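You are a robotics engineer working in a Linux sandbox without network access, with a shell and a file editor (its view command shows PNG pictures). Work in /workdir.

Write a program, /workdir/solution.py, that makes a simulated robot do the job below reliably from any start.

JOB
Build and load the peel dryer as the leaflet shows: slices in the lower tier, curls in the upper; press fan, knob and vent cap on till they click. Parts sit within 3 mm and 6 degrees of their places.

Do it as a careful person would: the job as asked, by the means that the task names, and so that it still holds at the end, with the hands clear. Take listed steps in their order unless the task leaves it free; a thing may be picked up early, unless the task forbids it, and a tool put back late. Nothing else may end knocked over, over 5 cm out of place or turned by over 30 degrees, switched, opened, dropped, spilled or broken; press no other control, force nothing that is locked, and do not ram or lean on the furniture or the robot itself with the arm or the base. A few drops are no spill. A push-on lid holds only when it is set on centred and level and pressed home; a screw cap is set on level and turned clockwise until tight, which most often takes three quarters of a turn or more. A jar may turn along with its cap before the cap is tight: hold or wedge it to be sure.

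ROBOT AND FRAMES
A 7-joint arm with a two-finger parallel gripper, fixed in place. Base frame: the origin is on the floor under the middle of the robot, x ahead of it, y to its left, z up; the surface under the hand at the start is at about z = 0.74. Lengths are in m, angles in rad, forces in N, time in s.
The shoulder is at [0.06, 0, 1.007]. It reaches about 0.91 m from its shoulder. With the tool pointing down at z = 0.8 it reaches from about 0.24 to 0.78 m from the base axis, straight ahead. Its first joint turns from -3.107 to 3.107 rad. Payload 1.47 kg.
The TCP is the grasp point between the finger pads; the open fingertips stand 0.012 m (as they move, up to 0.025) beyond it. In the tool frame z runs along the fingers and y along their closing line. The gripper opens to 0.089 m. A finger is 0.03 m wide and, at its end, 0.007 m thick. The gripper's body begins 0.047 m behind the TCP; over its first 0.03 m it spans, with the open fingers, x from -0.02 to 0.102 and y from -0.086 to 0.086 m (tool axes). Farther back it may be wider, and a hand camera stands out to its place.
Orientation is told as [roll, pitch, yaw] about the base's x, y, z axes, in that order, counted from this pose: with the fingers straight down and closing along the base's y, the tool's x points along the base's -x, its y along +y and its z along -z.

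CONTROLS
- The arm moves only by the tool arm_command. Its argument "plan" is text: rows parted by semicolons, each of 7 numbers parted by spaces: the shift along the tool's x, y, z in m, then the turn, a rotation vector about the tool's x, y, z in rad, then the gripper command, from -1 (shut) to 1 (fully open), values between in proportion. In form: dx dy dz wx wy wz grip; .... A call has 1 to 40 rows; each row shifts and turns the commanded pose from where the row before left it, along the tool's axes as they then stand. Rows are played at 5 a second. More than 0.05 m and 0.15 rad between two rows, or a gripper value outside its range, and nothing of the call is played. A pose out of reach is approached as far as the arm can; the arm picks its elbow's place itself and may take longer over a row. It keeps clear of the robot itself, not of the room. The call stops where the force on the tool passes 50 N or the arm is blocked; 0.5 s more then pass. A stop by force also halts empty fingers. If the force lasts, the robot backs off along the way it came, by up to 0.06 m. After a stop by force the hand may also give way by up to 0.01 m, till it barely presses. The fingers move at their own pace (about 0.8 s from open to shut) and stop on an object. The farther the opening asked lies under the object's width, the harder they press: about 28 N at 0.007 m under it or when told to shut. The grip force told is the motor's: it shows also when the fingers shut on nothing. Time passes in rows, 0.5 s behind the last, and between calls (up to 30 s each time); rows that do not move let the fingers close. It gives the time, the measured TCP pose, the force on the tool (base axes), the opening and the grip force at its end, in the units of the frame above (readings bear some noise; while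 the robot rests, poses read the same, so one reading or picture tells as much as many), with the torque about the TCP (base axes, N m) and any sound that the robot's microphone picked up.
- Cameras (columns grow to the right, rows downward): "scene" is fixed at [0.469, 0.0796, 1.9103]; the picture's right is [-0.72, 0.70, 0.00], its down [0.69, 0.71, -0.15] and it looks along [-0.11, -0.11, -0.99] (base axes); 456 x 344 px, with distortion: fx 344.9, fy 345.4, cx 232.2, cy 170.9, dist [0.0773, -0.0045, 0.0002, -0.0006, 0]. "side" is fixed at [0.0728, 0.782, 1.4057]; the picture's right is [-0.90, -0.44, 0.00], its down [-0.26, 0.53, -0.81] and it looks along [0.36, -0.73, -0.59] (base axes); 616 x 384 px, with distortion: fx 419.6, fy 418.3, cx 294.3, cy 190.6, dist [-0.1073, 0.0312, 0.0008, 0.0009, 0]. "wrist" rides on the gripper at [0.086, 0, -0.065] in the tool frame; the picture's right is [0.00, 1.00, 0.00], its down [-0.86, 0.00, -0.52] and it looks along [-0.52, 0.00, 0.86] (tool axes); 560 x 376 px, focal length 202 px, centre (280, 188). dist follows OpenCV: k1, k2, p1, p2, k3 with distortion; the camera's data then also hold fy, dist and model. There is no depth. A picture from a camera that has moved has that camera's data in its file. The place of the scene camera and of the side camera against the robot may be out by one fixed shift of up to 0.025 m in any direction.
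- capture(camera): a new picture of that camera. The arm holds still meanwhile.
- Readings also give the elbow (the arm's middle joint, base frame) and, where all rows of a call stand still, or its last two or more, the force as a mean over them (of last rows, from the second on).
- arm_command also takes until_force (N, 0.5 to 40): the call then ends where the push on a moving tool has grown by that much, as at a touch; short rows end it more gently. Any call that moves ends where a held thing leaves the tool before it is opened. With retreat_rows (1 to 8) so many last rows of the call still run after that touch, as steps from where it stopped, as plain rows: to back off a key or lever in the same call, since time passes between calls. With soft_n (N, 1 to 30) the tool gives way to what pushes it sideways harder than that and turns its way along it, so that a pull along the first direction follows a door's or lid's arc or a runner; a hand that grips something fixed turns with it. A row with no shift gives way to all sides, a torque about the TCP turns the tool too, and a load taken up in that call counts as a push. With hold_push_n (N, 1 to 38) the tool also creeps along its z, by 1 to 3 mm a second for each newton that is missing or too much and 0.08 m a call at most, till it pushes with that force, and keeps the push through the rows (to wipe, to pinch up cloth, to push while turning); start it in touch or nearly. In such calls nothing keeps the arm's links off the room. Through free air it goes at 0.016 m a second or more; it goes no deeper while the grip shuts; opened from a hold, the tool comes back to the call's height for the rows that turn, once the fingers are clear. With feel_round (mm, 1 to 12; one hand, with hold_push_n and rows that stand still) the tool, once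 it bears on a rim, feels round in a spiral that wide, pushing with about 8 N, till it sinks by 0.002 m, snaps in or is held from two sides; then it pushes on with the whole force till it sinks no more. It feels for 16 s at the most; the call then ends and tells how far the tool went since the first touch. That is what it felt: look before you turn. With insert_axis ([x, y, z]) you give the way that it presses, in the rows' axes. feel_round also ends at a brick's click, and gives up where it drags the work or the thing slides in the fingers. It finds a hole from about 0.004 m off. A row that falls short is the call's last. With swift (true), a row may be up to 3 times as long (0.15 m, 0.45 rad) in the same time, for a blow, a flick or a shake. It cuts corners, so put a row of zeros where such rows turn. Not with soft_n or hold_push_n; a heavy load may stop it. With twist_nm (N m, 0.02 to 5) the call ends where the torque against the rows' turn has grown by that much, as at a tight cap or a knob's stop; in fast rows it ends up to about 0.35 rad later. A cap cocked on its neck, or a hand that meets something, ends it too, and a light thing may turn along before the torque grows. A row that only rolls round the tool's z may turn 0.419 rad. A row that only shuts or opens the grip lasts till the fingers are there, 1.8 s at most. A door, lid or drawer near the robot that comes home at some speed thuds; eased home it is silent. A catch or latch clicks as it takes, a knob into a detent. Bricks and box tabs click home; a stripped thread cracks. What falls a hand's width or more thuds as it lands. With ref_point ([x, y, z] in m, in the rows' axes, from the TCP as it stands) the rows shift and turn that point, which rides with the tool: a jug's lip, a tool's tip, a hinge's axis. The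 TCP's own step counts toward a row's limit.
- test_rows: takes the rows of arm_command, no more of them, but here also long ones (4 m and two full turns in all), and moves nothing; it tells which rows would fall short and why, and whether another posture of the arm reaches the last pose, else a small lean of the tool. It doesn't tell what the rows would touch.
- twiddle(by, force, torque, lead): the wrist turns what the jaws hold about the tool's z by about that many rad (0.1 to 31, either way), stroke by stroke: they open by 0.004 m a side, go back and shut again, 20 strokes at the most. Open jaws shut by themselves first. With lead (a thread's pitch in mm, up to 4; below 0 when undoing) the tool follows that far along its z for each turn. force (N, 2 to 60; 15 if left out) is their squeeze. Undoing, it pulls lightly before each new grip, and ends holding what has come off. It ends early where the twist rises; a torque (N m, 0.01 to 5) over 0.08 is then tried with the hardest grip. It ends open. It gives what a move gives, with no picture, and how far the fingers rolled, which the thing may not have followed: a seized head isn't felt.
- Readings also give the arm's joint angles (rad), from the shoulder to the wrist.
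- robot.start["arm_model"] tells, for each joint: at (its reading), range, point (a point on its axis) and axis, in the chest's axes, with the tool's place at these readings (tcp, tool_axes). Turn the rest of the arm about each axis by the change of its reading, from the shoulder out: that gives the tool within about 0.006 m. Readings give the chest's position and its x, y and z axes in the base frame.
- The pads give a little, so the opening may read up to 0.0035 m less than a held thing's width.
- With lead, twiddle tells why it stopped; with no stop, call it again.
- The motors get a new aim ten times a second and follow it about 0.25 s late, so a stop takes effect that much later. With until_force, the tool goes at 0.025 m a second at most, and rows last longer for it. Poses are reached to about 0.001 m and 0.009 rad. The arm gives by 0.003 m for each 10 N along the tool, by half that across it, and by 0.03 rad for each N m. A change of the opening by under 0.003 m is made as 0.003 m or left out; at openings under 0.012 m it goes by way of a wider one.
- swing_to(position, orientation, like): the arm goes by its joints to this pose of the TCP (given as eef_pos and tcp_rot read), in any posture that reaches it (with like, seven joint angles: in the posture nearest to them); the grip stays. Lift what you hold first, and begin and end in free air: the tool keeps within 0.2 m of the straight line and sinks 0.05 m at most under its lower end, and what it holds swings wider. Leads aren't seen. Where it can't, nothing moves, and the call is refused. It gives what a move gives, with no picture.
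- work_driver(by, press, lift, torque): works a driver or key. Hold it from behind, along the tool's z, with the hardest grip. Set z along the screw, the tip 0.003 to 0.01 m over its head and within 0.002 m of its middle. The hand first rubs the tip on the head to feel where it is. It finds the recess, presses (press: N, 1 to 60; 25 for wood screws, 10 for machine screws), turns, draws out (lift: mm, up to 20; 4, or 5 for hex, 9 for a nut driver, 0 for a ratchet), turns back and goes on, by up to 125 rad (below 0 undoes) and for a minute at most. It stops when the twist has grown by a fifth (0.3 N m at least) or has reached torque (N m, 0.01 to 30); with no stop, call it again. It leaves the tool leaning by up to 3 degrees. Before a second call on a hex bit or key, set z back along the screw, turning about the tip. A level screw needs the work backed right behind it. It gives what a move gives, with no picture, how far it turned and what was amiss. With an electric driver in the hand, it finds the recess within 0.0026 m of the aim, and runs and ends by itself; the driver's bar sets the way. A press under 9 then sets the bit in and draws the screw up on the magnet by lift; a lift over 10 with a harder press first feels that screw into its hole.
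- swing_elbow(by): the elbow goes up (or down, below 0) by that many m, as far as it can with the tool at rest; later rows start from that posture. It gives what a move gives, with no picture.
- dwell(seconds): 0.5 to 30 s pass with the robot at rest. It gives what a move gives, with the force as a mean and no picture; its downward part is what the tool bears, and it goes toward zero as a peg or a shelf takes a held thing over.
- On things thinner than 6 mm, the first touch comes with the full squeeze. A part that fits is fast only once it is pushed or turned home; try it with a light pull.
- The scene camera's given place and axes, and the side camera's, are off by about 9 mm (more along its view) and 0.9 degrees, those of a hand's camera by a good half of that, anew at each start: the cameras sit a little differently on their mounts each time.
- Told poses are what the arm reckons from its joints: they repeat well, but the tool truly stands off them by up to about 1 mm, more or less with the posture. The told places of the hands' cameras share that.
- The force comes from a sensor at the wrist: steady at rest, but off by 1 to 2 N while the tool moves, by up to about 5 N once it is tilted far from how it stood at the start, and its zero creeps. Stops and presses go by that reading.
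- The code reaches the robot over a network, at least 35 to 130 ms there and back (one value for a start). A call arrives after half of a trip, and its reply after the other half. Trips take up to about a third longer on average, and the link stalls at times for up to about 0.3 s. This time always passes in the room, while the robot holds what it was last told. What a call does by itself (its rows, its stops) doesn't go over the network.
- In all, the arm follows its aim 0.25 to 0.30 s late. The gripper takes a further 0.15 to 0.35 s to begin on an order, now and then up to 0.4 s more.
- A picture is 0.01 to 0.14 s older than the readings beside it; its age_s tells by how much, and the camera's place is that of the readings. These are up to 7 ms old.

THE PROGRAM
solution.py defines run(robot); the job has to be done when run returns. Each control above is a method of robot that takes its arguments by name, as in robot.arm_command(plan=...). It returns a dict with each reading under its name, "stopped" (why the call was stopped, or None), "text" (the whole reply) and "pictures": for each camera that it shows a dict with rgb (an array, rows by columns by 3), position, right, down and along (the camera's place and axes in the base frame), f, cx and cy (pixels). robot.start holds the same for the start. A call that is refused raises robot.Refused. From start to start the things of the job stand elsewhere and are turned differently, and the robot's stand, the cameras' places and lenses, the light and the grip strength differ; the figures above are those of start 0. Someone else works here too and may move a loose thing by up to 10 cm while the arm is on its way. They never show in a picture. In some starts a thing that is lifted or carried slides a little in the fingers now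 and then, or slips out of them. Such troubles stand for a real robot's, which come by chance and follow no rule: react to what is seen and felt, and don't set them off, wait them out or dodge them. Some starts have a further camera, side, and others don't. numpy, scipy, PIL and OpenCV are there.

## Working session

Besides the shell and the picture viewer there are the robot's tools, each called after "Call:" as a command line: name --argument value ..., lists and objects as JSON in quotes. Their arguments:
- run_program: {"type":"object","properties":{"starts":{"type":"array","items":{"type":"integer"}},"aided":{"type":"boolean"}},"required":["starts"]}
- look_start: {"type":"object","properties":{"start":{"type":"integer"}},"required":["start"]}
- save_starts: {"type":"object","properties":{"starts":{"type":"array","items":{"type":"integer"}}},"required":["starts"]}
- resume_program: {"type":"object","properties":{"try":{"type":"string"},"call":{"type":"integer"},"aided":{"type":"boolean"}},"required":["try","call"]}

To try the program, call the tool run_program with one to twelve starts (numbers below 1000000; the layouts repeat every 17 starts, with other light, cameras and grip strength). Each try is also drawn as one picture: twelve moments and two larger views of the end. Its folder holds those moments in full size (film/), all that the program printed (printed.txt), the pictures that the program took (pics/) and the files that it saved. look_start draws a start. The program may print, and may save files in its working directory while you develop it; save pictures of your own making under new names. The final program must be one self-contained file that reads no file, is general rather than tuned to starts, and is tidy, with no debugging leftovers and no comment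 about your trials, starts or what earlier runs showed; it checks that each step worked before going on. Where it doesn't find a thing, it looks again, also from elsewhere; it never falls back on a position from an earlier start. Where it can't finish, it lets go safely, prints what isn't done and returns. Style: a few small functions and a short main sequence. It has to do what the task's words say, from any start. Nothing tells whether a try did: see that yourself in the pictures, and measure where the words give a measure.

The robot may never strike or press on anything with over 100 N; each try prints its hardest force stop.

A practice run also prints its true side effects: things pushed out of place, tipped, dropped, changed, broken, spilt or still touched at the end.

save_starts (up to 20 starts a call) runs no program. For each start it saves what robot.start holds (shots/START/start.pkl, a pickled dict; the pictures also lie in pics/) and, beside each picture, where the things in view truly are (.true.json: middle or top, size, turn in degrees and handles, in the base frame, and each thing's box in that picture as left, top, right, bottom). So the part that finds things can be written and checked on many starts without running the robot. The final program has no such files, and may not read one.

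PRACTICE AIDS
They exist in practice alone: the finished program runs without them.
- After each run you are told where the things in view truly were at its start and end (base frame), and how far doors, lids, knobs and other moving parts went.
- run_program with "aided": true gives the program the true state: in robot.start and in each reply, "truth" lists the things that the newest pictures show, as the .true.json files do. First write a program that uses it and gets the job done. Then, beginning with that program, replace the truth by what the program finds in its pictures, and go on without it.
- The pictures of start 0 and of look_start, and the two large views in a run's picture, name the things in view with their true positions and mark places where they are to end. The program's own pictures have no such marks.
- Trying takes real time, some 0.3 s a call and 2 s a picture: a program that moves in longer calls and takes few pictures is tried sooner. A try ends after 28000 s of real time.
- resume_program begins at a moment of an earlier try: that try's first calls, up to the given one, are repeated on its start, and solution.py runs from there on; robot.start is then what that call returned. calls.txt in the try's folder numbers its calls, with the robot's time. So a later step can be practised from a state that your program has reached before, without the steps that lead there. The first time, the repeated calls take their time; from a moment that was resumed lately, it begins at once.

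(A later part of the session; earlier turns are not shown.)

```bash
cd /workdir && cat src/c_vision.py src/d_world.py
```

```text
# ---------------------------------------------------------------- seeing

FAINT = 0.3
SURE = 0.45
TRUST = 0.75


class Camera:
    """Where the camera sits on the hand, and what white looks like to it."""
    def __init__(self):
        self.mount = pose(-86.35, 0, 64.45, pitch=radians(-31.15)) @ pose(roll=pi, yaw=pi / 2)
        self.white = np.full(3, 0.7, np.float32)


@dataclass(eq=False)
class Thing:
    kind: Kind
    pose: np.ndarray
    score: float = 1.0

    def solids(self):
        return moved(self.kind.solids, self.pose)


def sample(image, uv):
    uv = uv.astype(np.float32)
    return cv2.remap(image, uv[..., 0], uv[..., 1], cv2.INTER_CUBIC, borderMode=cv2.BORDER_REPLICATE)


def grain(image, faint=0.12):
    """Per pixel, the cosine and sine of twice the edge's direction, fading where the edge is faint."""
    soft = cv2.GaussianBlur(np.log(np.maximum(image, 0) + 0.1), (0, 0), 0.6)
    gx, gy = cv2.Sobel(soft, -1, 1, 0, scale=0.25), cv2.Sobel(soft, -1, 0, 1, scale=0.25)
    xx, xy, yy = (gx * gx).sum(-1), (gx * gy).sum(-1), (gy * gy).sum(-1)
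    return np.dstack([yy - xx, -2 * xy]) / (xx + yy + faint ** 2)[..., None]


def doubled(direction):
    angle = 2 * np.arctan2(direction[:, 1], direction[:, 0])
    return np.c_[np.cos(angle), np.sin(angle)]


class View:
    """One picture, with the hand's pose and the solids that may hide things in it."""
    def __init__(self, camera, picture, hand, solids):
        self.camera, self.hand, self.solids = camera, hand, solids
        self.image = picture["rgb"].astype(np.float32) / 255
        self.focal, self.centre = picture["f"], np.array([picture["cx"], picture["cy"]])
        self.light, self.grain = self.image ** 2.2, grain(self.image)

    def behind(self, solids):
        view = copy(self)
        view.solids = self.solids + solids
        return view

    def in_hand(self, solids):
        view = copy(self)
        view.hand, view.solids = np.eye(4), solids
        return view

    def project(self, points):
        seen = apply(inv(self.hand @ self.camera.mount), points)
        return seen[..., :2] / np.maximum(seen[..., 2:], 1) * self.focal + self.centre

    def inside(self, uv):
        return ((uv > 4) & (uv < np.array(self.image.shape[1::-1]) - 5)).all(axis=-1)

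    def colours(self, points):
        return sample(self.image, self.project(points)) / self.camera.white

    def sees(self, points, solids=()):
        eye = (self.hand @ self.camera.mount)[:3, 3]
        return self.inside(self.project(points)) & ~hidden(points, eye, [*self.solids, *solids])

    def shows(self, kind, T):
        """What share of the part's outline is in sight."""
        return self.sees(apply(T, kind.outline[:, :3])).mean()

    def tints(self, colour, points):
        """For each of the points that is in sight, whether it has the colour."""
        return colour(*self.colours(points[None])[0].T)[self.sees(points)]

    def trace(self, kind, T):
        """The edge points of a part at T that are in sight, their pixels and their directions."""
        edges = np.vstack([kind.edges, kind.fine]) if distance(T, self.hand) < 270 else kind.edges
        edges = edges[self.sees(apply(T, edges[:, :3]), moved(kind.solids, T))]
        if len(kind.rings):
            hull = kind.rings[cv2.convexHull(self.project(apply(T, kind.rings[:, :3])).astype(np.float32), returnPoints=False)[:, 0], :3]
            way = np.r_[0, np.cumsum(norm(np.diff(hull, axis=0, append=hull[:1]), axis=1))]
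            here, ahead, behind = (np.array([np.interp(np.arange(40) * way[-1] / 40 + shift, way[:-1], c, period=way[-1]) for c in hull.T]).T
                                   for shift in (0, 1.5, -1.5))
            edges = np.vstack([edges, np.c_[here, ahead - behind][self.sees(apply(T, here))]])
        uv = self.project(apply(T, edges[:, :3]))
        along = self.project(apply(T, edges[:, :3] + 0.1 * edges[:, 3:])) - uv
        return edges[:, :3], uv, along / (norm(along, axis=1, keepdims=True) + 1e-9)

    def marks(self, kind, T, window):
        """Edge points of the part, the picture's strongest edge near each, and that edge's normal."""
        points, uv, along = self.trace(kind, T)
        across, steps = along[:, ::-1] * [1, -1], np.arange(-window - 1, window + 1.1, 0.25)
        if not len(uv):
            return points, uv, across
        probe = uv[:, None] + steps[:, None] * across[:, None]
        profile = sum(sample(self.light, probe + k * along[:, None]) for k in (-1, 0, 1)) / 3
        contrast = norm(profile[:, 6:] - profile[:, :-6], axis=-1)
        middle = contrast[:, 1:-1]
        peaks = np.where((middle >= contrast[:, 2:]) & (middle > contrast[:, :-2]), middle, 0)
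        best = (peaks * np.exp(-(steps[4:-4] / window) ** 2)).argmax(axis=1)
        rows = np.arange(len(uv))
        a, b, c = (contrast[rows, best + k] for k in range(3))
        shift = steps[best + 4] + 0.125 * (a - c) / np.minimum(a - 2 * b + c, -1e-6)
        ok = peaks[rows, best] > 0.1 * profile.mean(axis=(1, 2))
        return points[ok], (uv + shift[:, None] * across)[ok], across[ok]

    def search(self, kind, T, span):
        """Likely poses of a part within span of T, in T's plane, the best first."""
        cell = 1.0 if span + kind.radius < 100 else max(2.0, kind.radius / 55)
        size = int(kind.radius / cell) + 2
        axis = np.arange(-int(span / cell) - size, int(span / cell) + size + 1) * cell
        grid = apply(T, np.dstack([*np.meshgrid(axis, axis), np.full((len(axis),) * 2, kind.outline[0, 2])]))
        flat, valid = self.colours(grid), self.inside(self.project(grid))
        layers = [*np.moveaxis(grain(flat) * valid[..., None], -1, 0), kind.colour(*np.moveaxis(flat, -1, 0)) & valid]

        def response(layer, points, weights):
            kernel = np.zeros((2 * size + 1,) * 2, np.float32)
            np.add.at(kernel, tuple(np.rint(points[:, 1::-1] / cell).astype(int).T + size), weights / len(points))
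            return cv2.filter2D(layer.astype(np.float32), -1, kernel, borderType=cv2.BORDER_CONSTANT)

        yaws, scores = np.arange(-kind.period / 2, kind.period / 2 + 1e-6, 2.5 * cell / kind.radius), []
        for yaw in yaws:
            turn = pose(yaw=yaw)
            points, weights = apply(turn, kind.outline[:, :3]), doubled(apply(turn, kind.outline[:, 3:]))
            shape = response(layers[0], points, weights[:, 0]) + response(layers[1], points, weights[:, 1])
            scores.append(shape * np.minimum(0.15 + 2 * response(layers[2], apply(turn, kind.patch[:, :3]), 1), 1))
        best, found = np.max(scores, axis=0), []
        best[np.hypot(*np.meshgrid(axis, axis)) > span] = 0
        while len(found) < kind.count + 2 and best.max() > 0.15:
            row, column = np.unravel_index(best.argmax(), best.shape)
            found.append(T @ pose(axis[column], axis[row], yaw=yaws[np.argmax([s[row, column] for s in scores])]))
            cv2.circle(best, (int(column), int(row)), size, 0, -1)
        return found


def fit(kind, T, views, slack):
    """Settles a part's pose on its edges; slack tells how far each of the six numbers may be out."""
    x, slack = np.zeros(6), np.asarray(slack, float) + 1e-9
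    for window in (4, 3, 2.5, 2, 1.5, 1.5):
        marks = [view.marks(kind, T @ pose(*x), window) for view in views]

        def misses(x):
            at = T @ pose(*x)
            return np.concatenate([((view.project(apply(at, points)) - uv) * across).sum(axis=1)
                                   for view, (points, uv, across) in zip(views, marks)])

        miss, step = misses(x), np.zeros(6)
        J = np.array([misses(x + d) - miss for d in np.eye(6) * 1e-4]).T / 1e-4
        for _ in range(4):
            weighted = J.T / (1 + ((miss + J @ step) * 4 / window) ** 2)
            step = -np.linalg.solve(weighted @ J + np.diag(slack ** -2), weighted @ miss + x * slack ** -2)
        x = x + step
    return T @ pose(*x)


def support(kind, T, views):
    """How well the pictures bear out a part at T, from 0 to 1."""
    votes = []
    for view in views:
        _, uv, along = view.trace(kind, T)
        if len(uv):
            votes.extend((sample(view.grain, uv[None])[0] * doubled(along)).sum(axis=1))
    return np.sum(votes) / (len(votes) + 0.1 * len(kind.outline))


def likeness(kind, T, views, trust=0.0):
    """The support of the part's edges, scaled down as far as trust where its colour is missing."""
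    tints = np.concatenate([view.tints(kind.colour, apply(T, kind.patch[:, :3])) for view in views])
    return kind.favour * support(kind, T, views) * min(1.0, trust + tints.sum() / (kind.share * max(len(tints), 1)))


def settle(kind, T, views, heights=(0,), trust=0.0, tilts=(0.4,)):
    """The best fit near T: level, tried from several heights along the line of sight, or else plainly tilted."""
    def fitted(start, tilt):
        return fit(kind, start, views, [6, 6, 6 if len(views) > 1 else 1, tilt, tilt, 0.1 * bool(kind.period)])

    ray = (views[0].hand @ views[0].camera.mount - T)[:3, 3]
    fits = [fitted(pose(*ray * height / ray[2]) @ levelled(T), 0.002) for height in heights]
    starts = [T] + leaning(levelled(T), () if kind.period else tilts, 6)
    fits += [F for F in (fitted(start, kind.tilt * len(tilts)) for start in starts) if 0.6 < F[2, 2] < np.cos(kind.tilt)]
    things = [Thing(kind, F, likeness(kind, F, views, trust)) for F in fits]
    return max(things, key=lambda thing: thing.score - 0.03 * (thing.pose[2, 2] < np.cos(kind.tilt)))


def distinct(things, least=SURE):
    """The things that are seen well enough; of those that claim the same place, the best seen."""
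    kept = []
    for thing in sorted(things, key=lambda thing: -thing.score):
        if thing.score > least and all(apart(thing.pose, other.pose) > min(thing.kind.radius, other.kind.radius) for other in kept):
            kept.append(thing)
    return kept


def nearest_turn(T, like, period):
    """The pose that looks the same as T and is turned most nearly as like is."""
    turn = numbers(inv(T) @ like)[5]
    return T @ pose(yaw=np.round(turn / period) * period if period else turn)


def calibrate(camera, views, base):
    """Finds the camera's true place on the hand from views of the base, and returns the base's pose."""
    marks, mount = [], camera.mount
    for view in views:
        fits = [fit(BASE, T, [view], [9, 9, 9, 0.03, 0.03, 0.1])
                for height in (-14, -7, 0, 7, 14) for T in view.search(BASE, base @ pose(z=height), 30)[:1]]
        best = max(fits, key=lambda T: support(BASE, T, [view]), default=base)
        if support(BASE, best, [view]) > 0.7:
            marks.append((view, *view.marks(BASE, nearest_turn(best, base, BASE.period), 1.5)))
    if len(marks) < 4:
        raise Trouble("the base is not clearly seen")

    def misses(x):
        camera.mount, at = mount @ pose(*x[:6]), base @ pose(*x[6:])
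        return np.concatenate([((view.project(apply(at, points)) - uv) * across).sum(axis=1) for view, points, uv, across in marks]
                              + [x / [6, 6, 9, 0.02, 0.02, 0.02, 50, 50, 0.01, 0.001, 0.001, 0.2]])

    x = least_squares(misses, np.zeros(12), x_scale="jac", loss="soft_l1", f_scale=0.4).x
    camera.mount, base = mount @ pose(*x[:6]), base @ pose(*x[6:])
    rim = np.vstack([view.colours(apply(base, BASE.patch[None, :, :3]))[0] for view, *_ in marks])
    camera.white = camera.white * np.median(rim, axis=0)
    panel = line((-60, -95, 26), (60, -95, 26))[:, :3]
    return max((base @ pose(yaw=k * pi / 2) for k in range(4)),
               key=lambda T: sum(view.tints(white, apply(T, panel)).sum() for view, *_ in marks))
```

```bash
cd /workdir && cat src/e_arm.py src/f_bench.py
```

```text
# ---------------------------------------------------------------- moving

class Arm:
    """The robot's controls in terms of hand poses, with a model of its joints."""
    TOOL = np.array([-1.0, 1.0, -1.0])

    def __init__(self, robot):
        self.robot, self.asked, self.sounds = robot, 89.0, ""
        self.model = {name: np.array(value, float) for name, value in robot.start["arm_model"].items()}
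        self.read(robot.start)
        self.aim = self.hand

    def read(self, reply):
        self.hand = pose(*np.multiply(reply["eef_pos"], 1000), *reply["tcp_rot"])
        self.opening, self.squeeze = reply["opening"] * 1000, reply["grasp_force"]
        self.joints, self.force, self.stopped = np.array(reply["joint angles"]), np.array(reply["force"]), reply.get("stopped") or ""
        self.sounds += str(reply.get("heard") or "")

    def forward(self, joints):
        """The hand's pose at these joint angles, and its Jacobian."""
        R, shift, axes, points = np.eye(3), np.array(self.robot.start["chest position"]), [], []
        for axis, point, turn in zip(self.model["axis"], self.model["point"], joints - self.model["at"]):
            axes.append(R @ axis)
            points.append(R @ point + shift)
            R = R @ cv2.Rodrigues(axis * turn)[0]
            shift = points[-1] - R @ point
        T, tcp = np.eye(4), R @ self.model["tcp"] + shift
        T[:3, :3], T[:3, 3] = R @ self.model["tool_axes"].T * self.TOOL, tcp * 1000
        return T, np.c_[np.cross(axes, tcp - points), axes].T

    def joints_for(self, T):
        """Joint angles that reach T with the elbow up and the wrist bent, well within their ranges; None if there are none."""
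        joints = np.array([bearing(T), 0.3, 0, 2.0, 0, 0.9, (bearing(T) - np.arctan2(-T[0, 1], T[1, 1])) % (2 * pi) - pi])
        for _ in range(15):
            at, J = self.forward(joints)
            miss = np.r_[(T - at)[:3, 3] / 1000, cv2.Rodrigues(T[:3, :3] @ at[:3, :3].T)[0][:, 0]]
            if np.abs(miss).max() < 1e-4:
                low, high = self.model["range"].T + [[0.2], [-0.2]]
                low[[1, 3, 5]] = -0.6, 0.68, 0.25 if joints[1] < 0.6 else 0.1
                return joints if ((joints > low) & (joints < high)).all() else None
            J[:, 2] = 0
            step = np.linalg.solve(J.T @ J + 1e-4 * np.eye(7), J.T @ miss)
            joints = joints + step * min(1, 0.5 / np.abs(step).max())
        return None

    def reaches(self, *poses):
        return all(self.joints_for(T) is not None for T in poses)

    def within_reach(self, poses):
        """A list with the first of the poses that can be reached, if there is one."""
        return list(islice(filter(self.reaches, poses), 1))

    def holds(self):
        return self.squeeze > 1 and self.opening > 3

    def rest(self):
        """Lets the arm and the fingers come to a stand, and reads them."""
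        for _ in range(4):
            before = self.opening
            self.read(self.robot.dwell(seconds=0.5))
            if abs(self.opening - before) < 1:
                break

    def keeps(self):
        """Whether the fingers have the part, after closing by their smallest step if they barely press."""
        self.rest()
        if not self.holds():
            self.grip(self.asked - 3.1)
            self.rest()
        return self.holds()

    def slid(self):
        """Whether the last call ended because the held part stirred in the fingers, though they still have it."""
        stirred = "left the tool" in self.stopped
        if stirred and not self.keeps():
            raise Trouble("the part slipped out of the fingers")
        return stirred

    def arc(self, start, end, pace):
        """The poses that the hand passes on its way by the joints, about pace mm apart."""
        a, b = self.joints if start is self.hand else self.joints_for(start), self.joints_for(end)
        return [self.forward(joints)[0] for joints in np.linspace(a, b, int(max(distance(start, end), 220 * np.abs(b - a).max()) / pace) + 3)]

    def swing(self, T):
        try:
            self.read(self.robot.swing_to(position=(T[:3, 3] / 1000).tolist(), orientation=numbers(T)[3:].tolist(),
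                                          like=self.joints_for(T).tolist()))
            self.aim = self.hand if self.stopped else T
        except self.robot.Refused:
            self.follow(self.arc(self.hand, T, 20)[1:])
        if self.slid():
            self.move(T)
        if self.stopped:
            raise Trouble(f"the arm was stopped: {self.stopped}")

    def play(self, rows, **options):
        grip = self.asked / 44.5 - 1
        self.read(self.robot.arm_command(plan="; ".join(" ".join(f"{x:.6f}" for x in (*row, grip)) for row in rows), **options))
        if self.stopped:
            self.aim = self.hand

    def follow(self, path, **options):
        """Goes through the poses, one a row. Returns whether it got to the last unhindered."""
        while path:
            part = path[:40]
            self.play([twist(A, B) * np.r_[self.TOOL / 1000, self.TOOL] for A, B in zip([self.aim] + part, part)], **options)
            if self.slid():
                part = part[:1 + np.argmin([distance(T, self.hand) + 100 * angle(T, self.hand) for T in part])]
            elif self.stopped:
                return False
            else:
                self.aim = part[-1]
            path = path[len(part):]
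        return True

    def move(self, T, pace=12, **options):
        """Goes straight to T, pace mm a row. Returns whether it got there unhindered."""
        rest, arrived = self.force, self.follow(between(self.aim, T, pace), **options)
        if norm(self.force - rest) < 2.5 and norm(rest) < 6:
            self.aim = pose(*0.25 * (self.hand - self.aim)[:3, 3]) @ self.aim
        return arrived

    def grip(self, opening):
        self.asked = float(np.clip(opening, 0, 89))
        self.play(np.zeros((3, 6)))

    def feel_round(self):
        """Pushes down lightly and circles until the held part sinks."""
        self.play(np.zeros((3, 6)), hold_push_n=9, feel_round=4, insert_axis=(self.hand[2, :3] * -self.TOOL).tolist())
        self.aim = self.hand


# ---------------------------------------------------------------- the bench

class Bench:
    """What is known of the bench: the dryer so far, the loose things, and what the hand holds.

    base is the dryer's pose as its topmost frame tells it, footing that of the housing itself.
    """
    def __init__(self, robot):
        self.arm, self.camera = Arm(robot), Camera()
        self.base, self.built, self.loose, self.leaflet, self.holder, self.spots = None, [], [], [], [], []
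        self.footing, self.held, self.grip, self.tried, self.rounds = None, None, None, [], 0

    def dryer(self, but=None):
        return moved([solid for thing in self.built if thing is not but for solid in thing.solids()], self.base) if self.built else []

    def obstacles(self, but=None):
        return self.dryer() + self.leaflet + self.holder + [solid for thing in self.loose if thing is not but for solid in thing.solids()]

    def look(self):
        self.arm.rest()
        picture = self.arm.robot.capture(camera="wrist")["pictures"]["wrist"]
        near = hand_solids(self.arm.opening) + (self.held.solids() if self.held else [])
        return View(self.camera, picture, self.arm.hand, moved(near, self.arm.hand) + self.leaflet)

    def bulk(self):
        """Points on the hand and on what it holds."""
        held = [apply(self.held.pose, self.held.kind.bounds * [k, k, 1]) for k in (1, 0.65, 0.3)] if self.held else []
        return np.vstack([hand_points(self.arm.opening), *held])

    def travel(self, target):
        """Swings to the target by the lowest route that keeps clear of everything known."""
        arm, points, solids = self.arm, self.bulk(), self.obstacles() + [box(-2000, 2000, -2000, 2000, 0, TABLE + 8)]

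        def raised(T, height):
            return arm.within_reach(pose(-back * np.cos(bearing(T)), -back * np.sin(bearing(T)), max(height - T[2, 3], 0)) @ T
                                    for back in (0, 40, -40, 80, -80, 120, -120, 180, 240))

        def room(route):
            return min(clearance(apply(T, points), solids) for A, B in zip([arm.hand] + route, route) for T in arm.arc(A, B, 20)[1:])

        if not arm.reaches(target):
            raise Trouble("out of reach")
        wanted, best = min(20, 0.7 * min(clearance(apply(T, points), solids) for T in (arm.hand, target))), None
        for height in (0, TABLE + 150, TABLE + 220, TABLE + 290, TABLE + 360):
            route = [via for T in (arm.hand, target) if T[2, 3] < height for via in raised(T, height)] + [target]
            best = max(best or (-np.inf,), (room(route), route), key=lambda option: option[0])
            if best[0] >= wanted:
                break
        if best[0] < min(wanted, 3):
            raise Trouble("no clear way")
        for T in best[1]:
            arm.swing(T)

    def carry(self, target):
        """Takes the held part to the target steadily, by the way on which it hangs lowest, so that it cannot fall far."""
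        arm, points, solids = self.arm, self.bulk(), self.obstacles()
        arc = arm.arc(arm.hand, target, 15) if arm.reaches(target) else []
        aside = np.cross([0, 0, 1], (target - arm.hand)[:3, 3]) / (apart(target, arm.hand) + 100)

        def lowest(T):
            at = apply(T, points)
            rises = TABLE + np.arange(21, 300, 5) - at[:, 2].min()
            return T[2, 3] + next((rise for rise in rises if clearance(at + [0, 0, rise], solids) > 9), np.inf)

        def way(bow):
            path = [pose(*aside * bow * sin(pi * k / (len(arc) - 1))) @ T for k, T in enumerate(arc)]
            heights = [lowest(T) for T in path[:-1]] + [max(lowest(target), target[2, 3])]
            for T, height in zip(path, minimum_filter1d(maximum_filter1d(heights, 9), 7)):
                T[2, 3] = height
            return np.mean(heights) + 0.02 * abs(bow), path

        ways = [way(bow) for bow in (0, 60, -60, 120, -120, 190, -190) if arc]
        path = cheapest(ways, lambda path, _: 0 if arm.reaches(*path[1:]) else np.inf)[1]
        route = path + [target] if path else [pose(z=40) @ arm.aim]
        arm.follow([T for A, B in zip([arm.aim] + route, route) for T in between(A, B, 20)])
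        self.travel(target)

    def look_from(self, poses):
        views = []
        for T in poses:
            try:
                self.travel(T)
                views.append(self.look())
            except Trouble:
                continue
        return views

    def overviews(self, azimuth):
        """Pictures of the whole bench, from other spots in each round."""
        shift, self.rounds = (0, 9, -9)[self.rounds % 3], self.rounds + 1
        spots = [(-32, 440, 0), (-26, 620, 35), (0, 540, 35), (26, 620, 35), (32, 440, 0)]
        return self.look_from(pose(yaw=azimuth + radians(turn + shift)) @ pose(reach, 0, TABLE + 320 + abs(3 * shift), pitch=radians(lean), yaw=pi)
                              for turn, reach, lean in spots)

    def refresh(self, views, span, kinds=LOOSE, least=SURE):
        """Brings the list of loose things up to date with what these pictures show, searching them for these kinds."""
        views, found = [view.behind(self.dryer()) for view in views], []
        for thing in self.loose:
            showing = [view for view in views if view.shows(thing.kind, thing.pose) > 0.8]
            if showing:
                anew, score = settle(thing.kind, thing.pose, showing, trust=TRUST), likeness(thing.kind, thing.pose, showing, TRUST)
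                thing = anew if anew.score > score + 0.04 else Thing(thing.kind, thing.pose, score)
            found.append(thing)
        for view, kind in product(views, [kind for kind in kinds if sum(thing.kind is kind for thing in self.built) < kind.count]):
            for T in view.search(kind, pose(*apply(view.hand, [-50, 0, 0])[:2], TABLE + 8), span):
                known = any(thing.kind is kind and thing.score > 0.7 and apart(thing.pose, T) < 12 for thing in found)
                if not known and apart(T, self.base) > 70 and view.shows(kind, T) > 0.5 and likeness(kind, T, [view]) > 0.15:
                    thing = settle(kind, T, [view] + [other for other in views if other is not view], (0, -8, 7))
                    found += [thing] * bool(thing.score > least)
        self.loose = distinct(found, FAINT)

    def survey(self, kinds):
        self.refresh(self.overviews(np.arctan2(self.base[1, 3], self.base[0, 3])), 400, kinds, FAINT)

    def hunt(self, kinds, spot):
        """Looks from three sides under a spot for a part that may have come to rest at any height and tilt."""
        x, y, z = spot[:3, 3]
        sides = [[pose(x, y, z, pitch=lean, yaw=bearing(spot) + pi) @ pose(yaw=turn) @ pose(0, 0, 130) for lean in (0, 0.3, 0.6, 0.9)]
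                 for turn in (-2.1, 0, 2.1)]
        views = [view.behind(self.dryer()) for view in self.look_from(T for side in sides for T in self.arm.within_reach(side))]
        known = [thing.pose for thing in self.loose if thing.kind in kinds] + [self.base @ thing.pose for thing in self.built if thing.kind in kinds]
        level = [pose(x, y, height) for height in np.arange(TABLE, z + 5, 8)]

        def new(kind, T):
            showing = sum(view.shows(kind, T) > 0.6 for view in views)
            return showing > 1 and all(distance(T, other) > 15 for other in known)

        found = []
        for planes in (level, [T for plane in level[::2] for T in leaning(plane, (0.35, 0.7), 8)]):
            for kind in kinds:
                starts = [T for plane, view in product(planes, views) for T in view.search(kind, plane, 110) if new(kind, T)]
                starts.sort(key=lambda T: -likeness(kind, T, views))
                found += [thing for thing in (settle(kind, T, views) for T in starts[:6]) if new(kind, thing.pose)]
            if any(thing.score > 0.8 for thing in found):
                break
        for thing in distinct(found)[:1]:
            if thing.kind.period:
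                thing.pose = nearest_turn(thing.pose, spot @ inv(thing.kind.upright), thing.kind.period)
            self.loose.append(thing)

    def begin(self):
        """Finds the base, calibrates the camera on it, and finds the leaflet and the parts."""
        start = np.arctan2(self.arm.hand[1, 3], self.arm.hand[0, 3])
        for turn in (0, 0.7, -0.7, 1.4, -1.4):
            first = self.look_from([pose(yaw=start + turn) @ pose(430, 0, TABLE + 390, pitch=radians(15), yaw=pi)])
            found = [settle(BASE, T, first) for view in first for T in view.search(BASE, pose(*view.hand[:2, 3], TABLE), 520)]
            base = max(found, key=lambda thing: thing.score, default=None)
            if base and base.score > 0.65:
                break
        else:
            raise Trouble("the base was not found")
        x, y, _, _, _, yaw = numbers(base.pose)
        far = self.overviews(np.arctan2(y, x))
        self.find_leaflet(far, pose(x, y, TABLE, yaw=bearing(base.pose)))
        near = self.look_from(pose(x, y, TABLE + height, yaw=bearing(base.pose) + radians(turn)) @ pose(25)
                              for turn, height in ((45, 260), (135, 190), (225, 260), (315, 190)))
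        self.base = calibrate(self.camera, near + first + far[::2], pose(x, y, TABLE, yaw=yaw))
        self.built = [Thing(BASE, np.eye(4))]
        self.refresh([view.behind(self.leaflet) for view in first + far], 400)
        self.holder = [solid for thing in self.loose if thing.kind is FILTER for solid in moved(HOLDER, thing.pose)]
        spots = [pose(*(a.pose + b.pose)[:2, 3] / 2, TABLE) for a, b in combinations_with_replacement(self.loose, 2)]
        self.spots = [spot for spot in spots if all(apart(spot, thing.pose) > 50 for thing in self.loose if thing.kind is SLICE)]

    def find_leaflet(self, views, near):
        fits = [fit(LEAFLET, T, views, [20, 20, 2, 0.005, 0.02, 0.1]) for view in views for T in view.search(LEAFLET, near, 450)[:2]]
        best = max(fits, key=lambda T: likeness(LEAFLET, T, views), default=None)
        if best is not None and likeness(LEAFLET, best, views) > 0.6:
            self.leaflet = moved(LEAFLET.solids, best)

    def track(self, views):
        """Measures anew where the dryer stands, by its topmost frame."""
        top = [thing for thing in self.built if thing.kind in (BASE, TIER, LID)][-1]
        kind, was = top.kind, pose(*self.base[:2, 3], TABLE, yaw=numbers(self.base)[5]) @ top.pose
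        views, slack = [view.behind(self.dryer(but=top)) for view in views], [5, 5, 0.7, 0.002, 0.002, 0.05]
        if sum(len(view.trace(kind, was)[0]) for view in views) < 15:
            return
        T = fit(kind, was, views, slack)
        if likeness(kind, T, views, TRUST) < 0.6:
            starts = [nearest_turn(start, was, kind.period) for view in views for start in view.search(kind, was, 120)]
            T = max([T] + [fit(kind, start, views, slack) for start in starts], key=lambda T: likeness(kind, T, views, TRUST))
        if likeness(kind, T, views, TRUST) < 0.4:
            raise Trouble("the dryer is not clearly seen")
        self.base = T @ inv(top.pose)
        if kind is BASE or apart(self.base, self.footing) > 4:
            self.footing = self.base

    def watch_held(self, view):
        """Measures how the held part sits in the fingers; a slide is believed only where it shows plainly."""
        kind, was, views = self.held.kind, self.held.pose, [view.in_hand(hand_solids(self.arm.opening))]
        if not (self.arm.holds() or self.arm.keeps()):
            raise Trouble(f"the {kind.name} is no longer in the fingers")
        if kind is FILTER:
            return
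        turn, tilt = 0.1 * bool(kind.period), 0.01 if kind.radius > 50 else 0.002
        T = fit(kind, was, views, [2, 2, 0.1, tilt, tilt, turn])
        slid = max((fit(kind, pose(z=-drop) @ was, views, [1.5, 1.5, 4, 0.06, 0.06, turn]) for drop in (0, 3, 6, 9)),
                   key=lambda T: support(kind, T, views))
        if apart(T, was) > 2 or support(kind, slid, views) > support(kind, T, views) + (0.03 if kind.radius > 50 else 0.15):
            T = slid
        elif kind.radius < 50:
            T = pose(0.7 * (was - T)[0, 3]) @ T
        self.held = Thing(kind, T, support(kind, T, views))
```

```bash
cd /workdir && cat src/g_job.py; cat build.sh step.sh
```

```text
# ---------------------------------------------------------------- planning

HOVER = 14
RETRIES = 8


def grip_pose(grip, spin, lean, offset, rise):
    """The hand's pose on a part, with the fingers' low corner at the wanted height."""
    corner = np.copysign(min(15 * np.cos(lean), 1.5 / np.tan(abs(lean) + 1e-6)), lean)
    return (pose(yaw=spin) @ pose(corner + offset, 0, grip.tips + rise, pitch=lean)
            @ pose(-np.copysign(15, lean), 0, fingertip(grip.width)))


def spread(grip, taking):
    """The opening with which the fingers come to a part or leave it."""
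    return grip.width + ((10 if grip.soft else 16) if taking else (4.5 if grip.soft else 9))


def top_view(kind, hand):
    return hand @ pose(50, 0, 200 if kind.radius > 50 else 150)


def seat_view(kind, hand):
    return pose(z=80 if kind.radius > 50 else 60) @ hand @ pose(30)


def crowding(points, poses, solids):
    """A cost that grows as the hand comes near to things."""
    room = min(clearance(apply(T, points), solids) for T in poses)
    return np.inf if room < 0.2 else 6 / min(room, 12) - 0.5


def awkwardness(hand):
    """A cost for leaning the hand and for turning its camera toward the robot."""
    lean = np.arccos(min(hand[2, 2], 1))
    return lean * (5 + 2 * lean) + 0.3 * (1 + np.cos(numbers(hand)[5] - bearing(hand))) if lean < 1.25 else np.inf


def plan_seat(bench, step, seats, grip, held):
    """The cost, and the seat turned as it suits the hand, for a part that sits in the hand at held."""
    points, solids = hand_points(spread(grip, False)), bench.obstacles()

    def hand(seat):
        return bench.base @ seat @ pose(z=step.fall) @ inv(held)

    def extra(seat, limit):
        T = hand(seat)
        cost = crowding(points, [T, pose(z=15) @ T, T @ pose(z=25)], solids)
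        return cost if cost < limit and bench.arm.reaches(T, seat_view(step.kind, T)) else np.inf

    return cheapest([(awkwardness(hand(seat @ turn)), seat @ turn) for seat in seats for turn in step.kind.turns], extra)


def grounded(hand, points):
    """Whether the gripper, behind its fingers, comes down to the bench."""
    return apply(hand, points[points[:, 2] > 10])[:, 2].min() < TABLE + 13


def rests(kind, held, points):
    """Poses of the hand that stand its part on the table under the origin, each with a cost for the part's tilt."""
    tilt, side = np.arccos(min(held[2, 2], 1)), np.arctan2(held[1, 2], held[0, 2])
    for lean in np.linspace(0, tilt, int(tilt / 0.06) + 2):
        hand = pose(pitch=-lean) @ pose(yaw=-side)
        hand = pose(*-(hand @ held)[:2, 3], TABLE - apply(hand @ held, kind.bounds)[:, 2].min()) @ hand
        if lean < 1.25 and not grounded(hand, points):
            yield 30 * (tilt - lean) + np.clip(TABLE - apply(hand, points)[:, 2].min(), 0, 12) / 3, hand


def plan_grip(bench, step, seats, part, steady, rough=False):
    """The hand's pose on the part that serves best to take it and to seat it, or else to right it; if rough, as though it lay level."""
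    grip, at, onward = GRIPS[part.kind], levelled(part.pose) if rough else part.pose, {}
    floor = box(-2000, 2000, -2000, 2000, 0, TABLE - 8 if at[2, 2] > 0.99 else apply(at, part.kind.bounds)[:, 2].min() - 1)
    points, solids = hand_points(spread(grip, True)), np.array(bench.obstacles(but=part) + [floor])

    def then(held):
        righting = 25 + min(cost + awkwardness(hand) for cost, hand in rests(step.kind, held, points))
        return min(righting, plan_seat(bench, step, seats, grip, held)[0]) if part.kind is step.kind else righting

    def extra(choice, limit):
        T = at @ grip_pose(grip, *choice)
        way = [T, T @ pose(z=20), T @ pose(z=45), pose(z=50) @ T, pose(z=90) @ T] + [top_view(part.kind, T)] * (not steady)
        shape = (choice[0] * bool(part.kind.period), *choice[1:])
        if onward.get(shape, 0) > limit or grounded(T, points) or not bench.arm.reaches(*way[::2], way[-1]):
            return np.inf
        cost = crowding(points, way, solids)
        if cost < limit and shape not in onward:
            onward[shape] = then(inv(grip_pose(grip, *shape)) @ part.kind.upright)
        return cost + onward.get(shape, np.inf)

    def cost(choice):
        T = at @ grip_pose(grip, *choice)
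        repeats = sum(distance(T, other) < 30 and abs(T[:3, 1] @ other[:3, 1]) > 0.85 for other in bench.tried)
        hiding = bool(part.kind.period) * sin(2 * choice[0]) ** 2
        return awkwardness(T) + 0.5 * choice[3] + steady * angle(T, bench.arm.hand) + 2 * repeats + hiding

    leans = radians([0, 10, 20, 30, 37, 44, 50, 56, 62, -10, -20, -27, -35, -44, -54])
    choice = cheapest([(cost(choice), choice) for choice in product(grip.spins, leans, grip.offsets, (0, 2))], extra)[1]
    if choice is None:
        raise Trouble(f"there is no way to grip the {part.kind.name}")
    return at @ grip_pose(grip, *choice)


def plan_rest(bench):
    """The hand's pose that holds its part over a free spot, as upright as the hand allows."""
    kind, points, solids = bench.held.kind, bench.bulk(), np.array(bench.obstacles())

    def drawback(spot):
        room = clearance(apply(spot, [[0, 0, 12]]), solids, kind.radius + 70)
        used = sum(apart(spot, T) < 40 for T in bench.tried)
        return apart(spot, bench.arm.hand) / 200 + abs(norm(spot[:2, 3]) - 580) / 80 - room / 15 + 2 * used

    spots = []
    for spot in sorted(bench.spots, key=drawback):
        spots += [spot] * all(apart(spot, other) > 60 for other in spots)
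    options = [(cost + 0.5 * rank, pose(*spot[:2, 3], yaw=yaw) @ hand) for cost, hand in rests(kind, bench.held.pose, points)
               for rank, spot in enumerate(spots[:5]) for yaw in np.arange(12) * pi / 6]

    def extra(T, _):
        return crowding(points, [T, T @ pose(z=25)], solids) if bench.arm.reaches(T, pose(z=40) @ T) else np.inf

    hand = cheapest([(cost + awkwardness(T), T) for cost, T in options], extra)[1]
    if hand is None:
        raise Trouble(f"there is no place to set the {kind.name} down")
    return pose(z=TABLE + 21 - apply(hand, points)[:, 2].min()) @ hand


# ---------------------------------------------------------------- taking

def choose(bench, step, seats):
    """The part of the step's kind to take next, and the hand's pose on it; None if there is none."""
    parts = [thing for thing in bench.loose if thing.kind in step.forms]
    for part in sorted(parts, key=lambda thing: (thing.score < 0.6, apart(thing.pose, bench.base))):
        with suppress(Trouble):
            return part, plan_grip(bench, step, seats, part, 0, rough=True)
    return None, None


def find(bench, step, seats):
    """Goes to look down on a part of the step's kind. Returns the part and the picture."""
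    searches = [lambda: bench.survey(step.forms), lambda: bench.hunt(step.forms, bench.base @ step.seats[0] @ pose(z=50))]
    for _ in range(8):
        part, hand = choose(bench, step, seats)
        if part is None and not searches:
            break
        if part is None:
            searches.pop(0)()
            continue
        bench.travel(top_view(part.kind, hand))
        view = bench.look()
        bench.refresh([view], 150)
        for thing in bench.loose:
            if thing.kind is part.kind and apart(thing.pose, part.pose) < 15:
                if thing.score > SURE:
                    return thing, view
                bench.loose.remove(thing)
    raise Trouble(f"no {step.kind.name} was found that can be gripped")


def measure(bench, step, seats, part, top):
    """Looks at the part from where the fingers will come at it. Returns the hand's pose on it."""
    views, hand = [top.behind(bench.dryer())], plan_grip(bench, step, seats, part, 1, rough=True)
    for _ in range(3):
        bench.travel(hand @ pose(z=45))
        views.append(bench.look().behind(bench.dryer()))
        part.pose = settle(part.kind, part.pose, views, (0, -4, 4), TRUST, (0.35, 0.7)).pose
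        if support(part.kind, part.pose, views[-1:]) < 0.35:
            bench.loose.remove(part)
            bench.hunt(step.forms, pose(z=35) @ part.pose @ part.kind.upright)
            raise Trouble(f"the {part.kind.name} is not where it seemed")
        hand = plan_grip(bench, step, seats, part, 3)
        if angle(hand, bench.arm.hand) < 0.3:
            break
    return hand


def close(arm, grip):
    """Shuts the fingers on the part: firmly, or on food just enough to hold it. Returns whether they have it."""
    arm.grip(grip.width - (2 if grip.soft else 8))
    return arm.keeps() or arm.keeps() if grip.soft else abs(arm.opening - grip.width) < 4


def take(bench, step, seats):
    """Finds a part, grips it and lifts it."""
    part, top = find(bench, step, seats)
    arm, grip, part.score = bench.arm, GRIPS[part.kind], 0.5
    arm.grip(spread(grip, True))
    hand = measure(bench, step, seats, part, top)
    bench.travel(hand @ pose(z=35))
    bench.tried.append(hand)
    if not arm.move(hand, 2.5, until_force=5):
        arm.move(arm.hand @ pose(z=1.5))
        if distance(arm.hand, hand) > 6:
            raise Trouble(f"the fingers met something on the way to the {part.kind.name}")
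    if not close(arm, grip):
        raise Trouble(f"the fingers missed the {part.kind.name}")
    bench.loose.remove(part)
    bench.held, bench.grip = Thing(step.kind, inv(arm.hand) @ part.pose @ part.kind.upright), grip
    if not arm.move(pose(z=10) @ arm.aim, 5):
        raise Trouble(f"the {part.kind.name} did not lift")


def let_go(bench):
    arm = bench.arm
    arm.grip(max(spread(bench.grip, False), arm.opening + 4) if bench.held else arm.opening + 4)
    bench.held = None
    arm.move(arm.aim @ pose(z=25), 5)
    arm.move(pose(z=40) @ arm.aim)


def recover(bench, step):
    """Sets down what the hand holds, takes the hand clear, and sees how the part now lies."""
    arm, held = bench.arm, bench.held
    with suppress(Trouble):
        if held and arm.holds():
            bench.carry(plan_rest(bench))
    with suppress(Trouble):
        if held and arm.holds():
            arm.move(pose(z=TABLE - 3 - apply(arm.aim, bench.bulk())[:, 2].min()) @ arm.aim, 0.6, until_force=2.5)
    spot = arm.hand @ held.pose if held else None
    let_go(bench)
    if held:
        bench.hunt(step.forms, pose(z=10) @ spot)


# ---------------------------------------------------------------- seating

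def standoff(kind, error):
    """How far above their places the points of a part are, given its pose in its seat's frame."""
    return apply(error, kind.bounds)[:, 2] - kind.bounds[:, 2]


def lower(bench, step, seat, attempt):
    """Leads the held part down into its seat, a little differently at each attempt. Returns whether it went in."""
    arm, kind, place = bench.arm, step.kind, bench.base @ seat
    nudge = pose(*0.6 * np.sqrt(attempt) * np.array([np.cos(2.4 * attempt), np.sin(2.4 * attempt)]))
    corner = nearest_turn(pose(), inv(seat) if kind is FILTER else inv(bench.held.pose) @ pose(yaw=pi / 4 + pi * attempt), kind.period)
    way = [pose(z=step.entry) @ corner @ stage @ inv(corner) for stage in step.way]
    goal = step.fall if step.soft else step.fall - 4
    if kind in (TIER, LID):
        # The joint's play is used to bring the stack back over the housing.
        way[-1] = pose(*np.clip((inv(place) @ bench.footing @ seat)[:2, 3], -0.8, 0.8)) @ way[-1]
    end = pose(*way[-1][:2, 3], goal) if way else pose(z=goal)

    def hand(shift):
        return place @ nudge @ shift @ inv(bench.held.pose)

    def height():
        if kind.radius > 50:
            bench.watch_held(bench.look())
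        return standoff(kind, inv(place) @ arm.hand @ bench.held.pose).max()

    if kind is FILTER:
        # The first touch on the pocket tells how far the filter hangs out of the fingers.
        arm.move(hand(pose(z=6) @ way.pop(0)), 1, until_force=4)
        arm.move(hand(pose(z=-1) @ way[0]), 0.5, until_force=2.5)
        bench.held.pose = inv(arm.hand) @ pose(z=min((hand(way[0]) - arm.hand)[2, 3] + 0.8, 0)) @ arm.hand @ bench.held.pose
    if way:
        all(arm.move(hand(stage), 1, until_force=12) for stage in way)
        if height() > step.entry - 1:
            return False
    else:
        arm.move(hand(pose(z=step.entry + 3)), 2, until_force=3)
    arm.move(hand(end), 0.6, until_force=3)
    if step.clicks and height() > step.entry - 3:
        arm.feel_round()
    if height() > (step.fall + 2.5 if step.soft else step.entry - 2):
        return False
    if step.top and "snap" not in arm.sounds:
        arm.move(pose(z=goal - height()) @ arm.aim, 0.8, until_force=16)
        arm.move(arm.hand)
    return True


def seat_part(bench, step, seats):
    """Carries the held part to a seat, sets it in and lets go."""
    arm = bench.arm

    def hand(height):
        return bench.base @ seat @ pose(z=height) @ inv(bench.held.pose)

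    for attempt in range(6):
        seat, was = plan_seat(bench, step, seats, bench.grip, bench.held.pose)[1], bench.base
        if seat is None or bench.grip is not GRIPS[step.kind]:
            raise Trouble(f"the {step.kind.name} has to be set down and gripped anew")
        bench.carry(seat_view(step.kind, hand(step.fall)))
        above = bench.look()
        bench.watch_held(above)
        bench.track([above])
        if apart(was, bench.base) > 10:
            continue
        arm.move(hand(step.entry + HOVER), 5, until_force=4)
        near = bench.look()
        bench.watch_held(near)
        bench.track([above, near])
        if lower(bench, step, seat, attempt):
            return let_go(bench)
        arm.move(pose(z=step.entry + HOVER - standoff(step.kind, inv(bench.base @ seat) @ arm.hand @ bench.held.pose).min()) @ arm.aim, 4)
    raise Trouble(f"the {step.kind.name} does not go in")


def reach_down(bench, tips, opening):
    """Brings the fingers over the one of these fingertip poses that leaves most room. Returns the hand's pose there."""
    points, solids, hands = hand_points(opening), bench.obstacles(), [T @ pose(z=fingertip(opening)) for T in tips]
    hand = cheapest([(awkwardness(T), T) for T in hands],
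                    lambda T, _: crowding(points, [T], solids) if bench.arm.reaches(T, pose(z=70) @ T) else np.inf)[1]
    if hand is None:
        raise Trouble("the fingers cannot reach the part in the dryer")
    bench.arm.grip(opening)
    bench.travel(pose(z=70) @ hand)
    return hand


def press_home(bench, step):
    """Presses on the part's top with shut fingers, harder by stages. Returns whether it went home."""
    arm = bench.arm
    if "snap" in arm.sounds:
        return True
    bench.built = [thing for thing in bench.built if thing.kind is not step.kind]
    hand = reach_down(bench, [bench.base @ step.seats[0] @ pose(*step.top) @ turn for turn in step.kind.turns], 0)
    arm.move(hand @ pose(z=step.entry + 2), 5, until_force=5)
    rest, touched = arm.force, not arm.move(hand @ pose(z=-4), 0.8, until_force=4)
    target = arm.hand
    while touched and "snap" not in arm.sounds and (arm.force - rest)[2] < 37 and (hand - target)[2, 3] < 18:
        if not step.clicks and (arm.hand - hand)[2, 3] < 0:
            break
        target = pose(*0.1 * (arm.force - rest)[:2], -1.5) @ target
        touched = arm.move(target, 0.8)
    home = "snap" in arm.sounds if step.clicks else touched and abs(arm.hand - hand)[2, 3] < 2
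    arm.move(hand @ pose(z=70), 6)
    arm.grip(60)
    return home


def coax(bench, thing, seat, attempt):
    """Slides a piece of food to its seat under a light touch; a slice that is far off is tipped a little, to pass the grid."""
    arm, height, place = bench.arm, thing.kind.bounds[:, 2].max(), bench.base @ seat
    top = pose(*apply(thing.pose, [0, 0, height / 2]) + [0, 0, height / 2 + 4])
    if thing.kind is SLICE and apart(thing.pose, place) > 4 and attempt % 3:
        side = top @ pose(yaw=numbers(bench.base)[5] + np.arctan2(seat[1, 3], seat[0, 3]) + 1.1 * (-1) ** attempt) @ pose(16)
        hand = reach_down(bench, [side @ pose(pitch=0.12) @ pose(-15, yaw=yaw) for yaw in (0, pi)], 0)
    else:
        hand = reach_down(bench, [top @ turn for turn in thing.kind.turns], 14)
    arm.move(hand, 4, until_force=3)
    if not arm.move(pose(z=-8) @ hand, 0.3, until_force=2):
        arm.move(pose(*(place - thing.pose)[:2, 3]) @ arm.aim, 0.4, hold_push_n=2)
        arm.aim = arm.hand
    arm.move(pose(z=60) @ arm.aim, 5)
    arm.grip(60)


# ---------------------------------------------------------------- checking

def look_over(bench, step):
    """Pictures of the step's seats from two spots; the dryer's place is measured anew in them."""
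    middle = bench.base @ np.mean(step.seats, axis=0)
    outline, solids = apply(middle, step.kind.outline[:, :3]), bench.dryer()

    def spots(turn):
        above = pose(*middle[:3, 3], yaw=bearing(bench.base) + pi + turn)
        return [above @ pose(50, 0, 150, pitch=0.2), above @ pose(-35, 0, 120, pitch=0.2)]

    def cost(turn):
        return abs(turn) + 4 * hidden(outline, (spots(turn)[1] @ bench.camera.mount)[:3, 3], solids).mean()

    for turn in sorted(np.arange(-4, 4) * pi / 4, key=cost):
        views = bench.look_from(spots(turn)) if bench.arm.reaches(*spots(turn)) else []
        if len(views) == 2:
            with suppress(Trouble):
                if step.kind not in (TIER, LID):
                    bench.track(views)
            return [view.behind(bench.dryer()) for view in views]
    raise Trouble("the dryer cannot be looked over")


def inspect(bench, step, tolerance):
    """Counts the parts that sit in the step's seats as built, others there as loose. Returns the food that lies awry."""
    bench.built = [thing for thing in bench.built if not any(thing.pose is seat for seat in step.seats)]
    kind, views, awry = step.kind, look_over(bench, step), []
    starts = [bench.base @ seat for seat in step.seats] + views[0].search(kind, bench.base @ np.mean(step.seats, axis=0), 75)
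    for thing in distinct(settle(kind, T, views, np.arange(0, step.entry + 3, 4), TRUST) for T in starts):
        bench.loose = [other for other in bench.loose if other.kind is not kind or distance(other.pose, thing.pose) > 20]
        seat = min(step.seats, key=lambda seat: apart(bench.base @ seat, thing.pose))
        error = inv(bench.base @ seat) @ thing.pose
        lift = np.abs(standoff(kind, error)).max()
        if step.soft and apart(error, pose()) < 25 and not any(other.pose is seat for other in bench.built):
            level = fit(SEATED[kind], bench.base @ seat @ pose(*error[:2, 3]), views, [3, 3, 0.2, 0.002, 0.002, 0])
            if likeness(kind, level, views, TRUST) > thing.score - 0.12:
                thing.pose, lift = level, 0
            awry += [(thing, seat)] * bool(lift >= 4 or apart(thing.pose, bench.base @ seat) > tolerance)
        elif step.soft or apart(error, pose()) > 8 or lift > (step.entry if step.top else 4):
            bench.loose.append(thing)
            continue
        bench.built.append(Thing(kind, seat))
    return awry


def carry_out(bench, step):
    """Does one step of the leaflet, trying again until it is seen, felt or heard to be done."""
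    def free():
        return [seat for seat in step.seats if not any(thing.pose is seat for thing in bench.built)]

    bench.arm.sounds, bench.tried, awry = "", [], []
    for attempt in range(len(step.seats) + RETRIES):
        try:
            for thing, seat in awry:
                bench.built = [other for other in bench.built if other.pose is not seat]
                coax(bench, thing, seat, attempt)
            if free() and not awry:
                take(bench, step, free())
                seat_part(bench, step, free())
            if step.top and press_home(bench, step):
                return bench.built.append(Thing(step.kind, step.seats[0]))
        except Trouble as trouble:
            print(f"Trying again: {trouble}.")
            with suppress(Trouble):
                recover(bench, step)
        awry = inspect(bench, step, 1.6 + 0.12 * attempt)
        if not (free() or awry or step.top):
            return None
    raise Trouble(f"the {step.kind.name} could not be fitted")


def run(robot):
    bench, left = Bench(robot), list(STEPS)
    try:
        bench.begin()
        while left:
            carry_out(bench, left[0])
            left.pop(0)
        print("The dryer is built and loaded.")
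    except (Trouble, robot.Refused) as trouble:
        print(f"Stopped: {trouble}. Not done: {', '.join(step.kind.name for step in left)}.")
cd /workdir; cat src/[a-z]_*.py > solution.py; [ "$1" = final ] || cat debug.py >> solution.py; [ "$1" = drops ] && cat drops.py >> solution.py; python -c "import ast;ast.parse(open('solution.py').read())"
# usage: step.sh run step [n-th] [width]
awk -v s="STEP $2" -v n=${3:-1} '/^STEP/{on=0} $0==s{c++; if(c==n)on=1} on' /workdir/runs/$1/log.txt | grep -v "    loose" | sed 's/stopped in row [0-9]*: the force on the tool changed by as much as was asked; the commanded pose now lies on the row.s line, as far along as the tool got/TOUCH/; s/heard None stopped//; s/{.until_force.: \([0-9.]*\)}/\1N/; s/, /,/g' | cut -c1-${4:-150}
```

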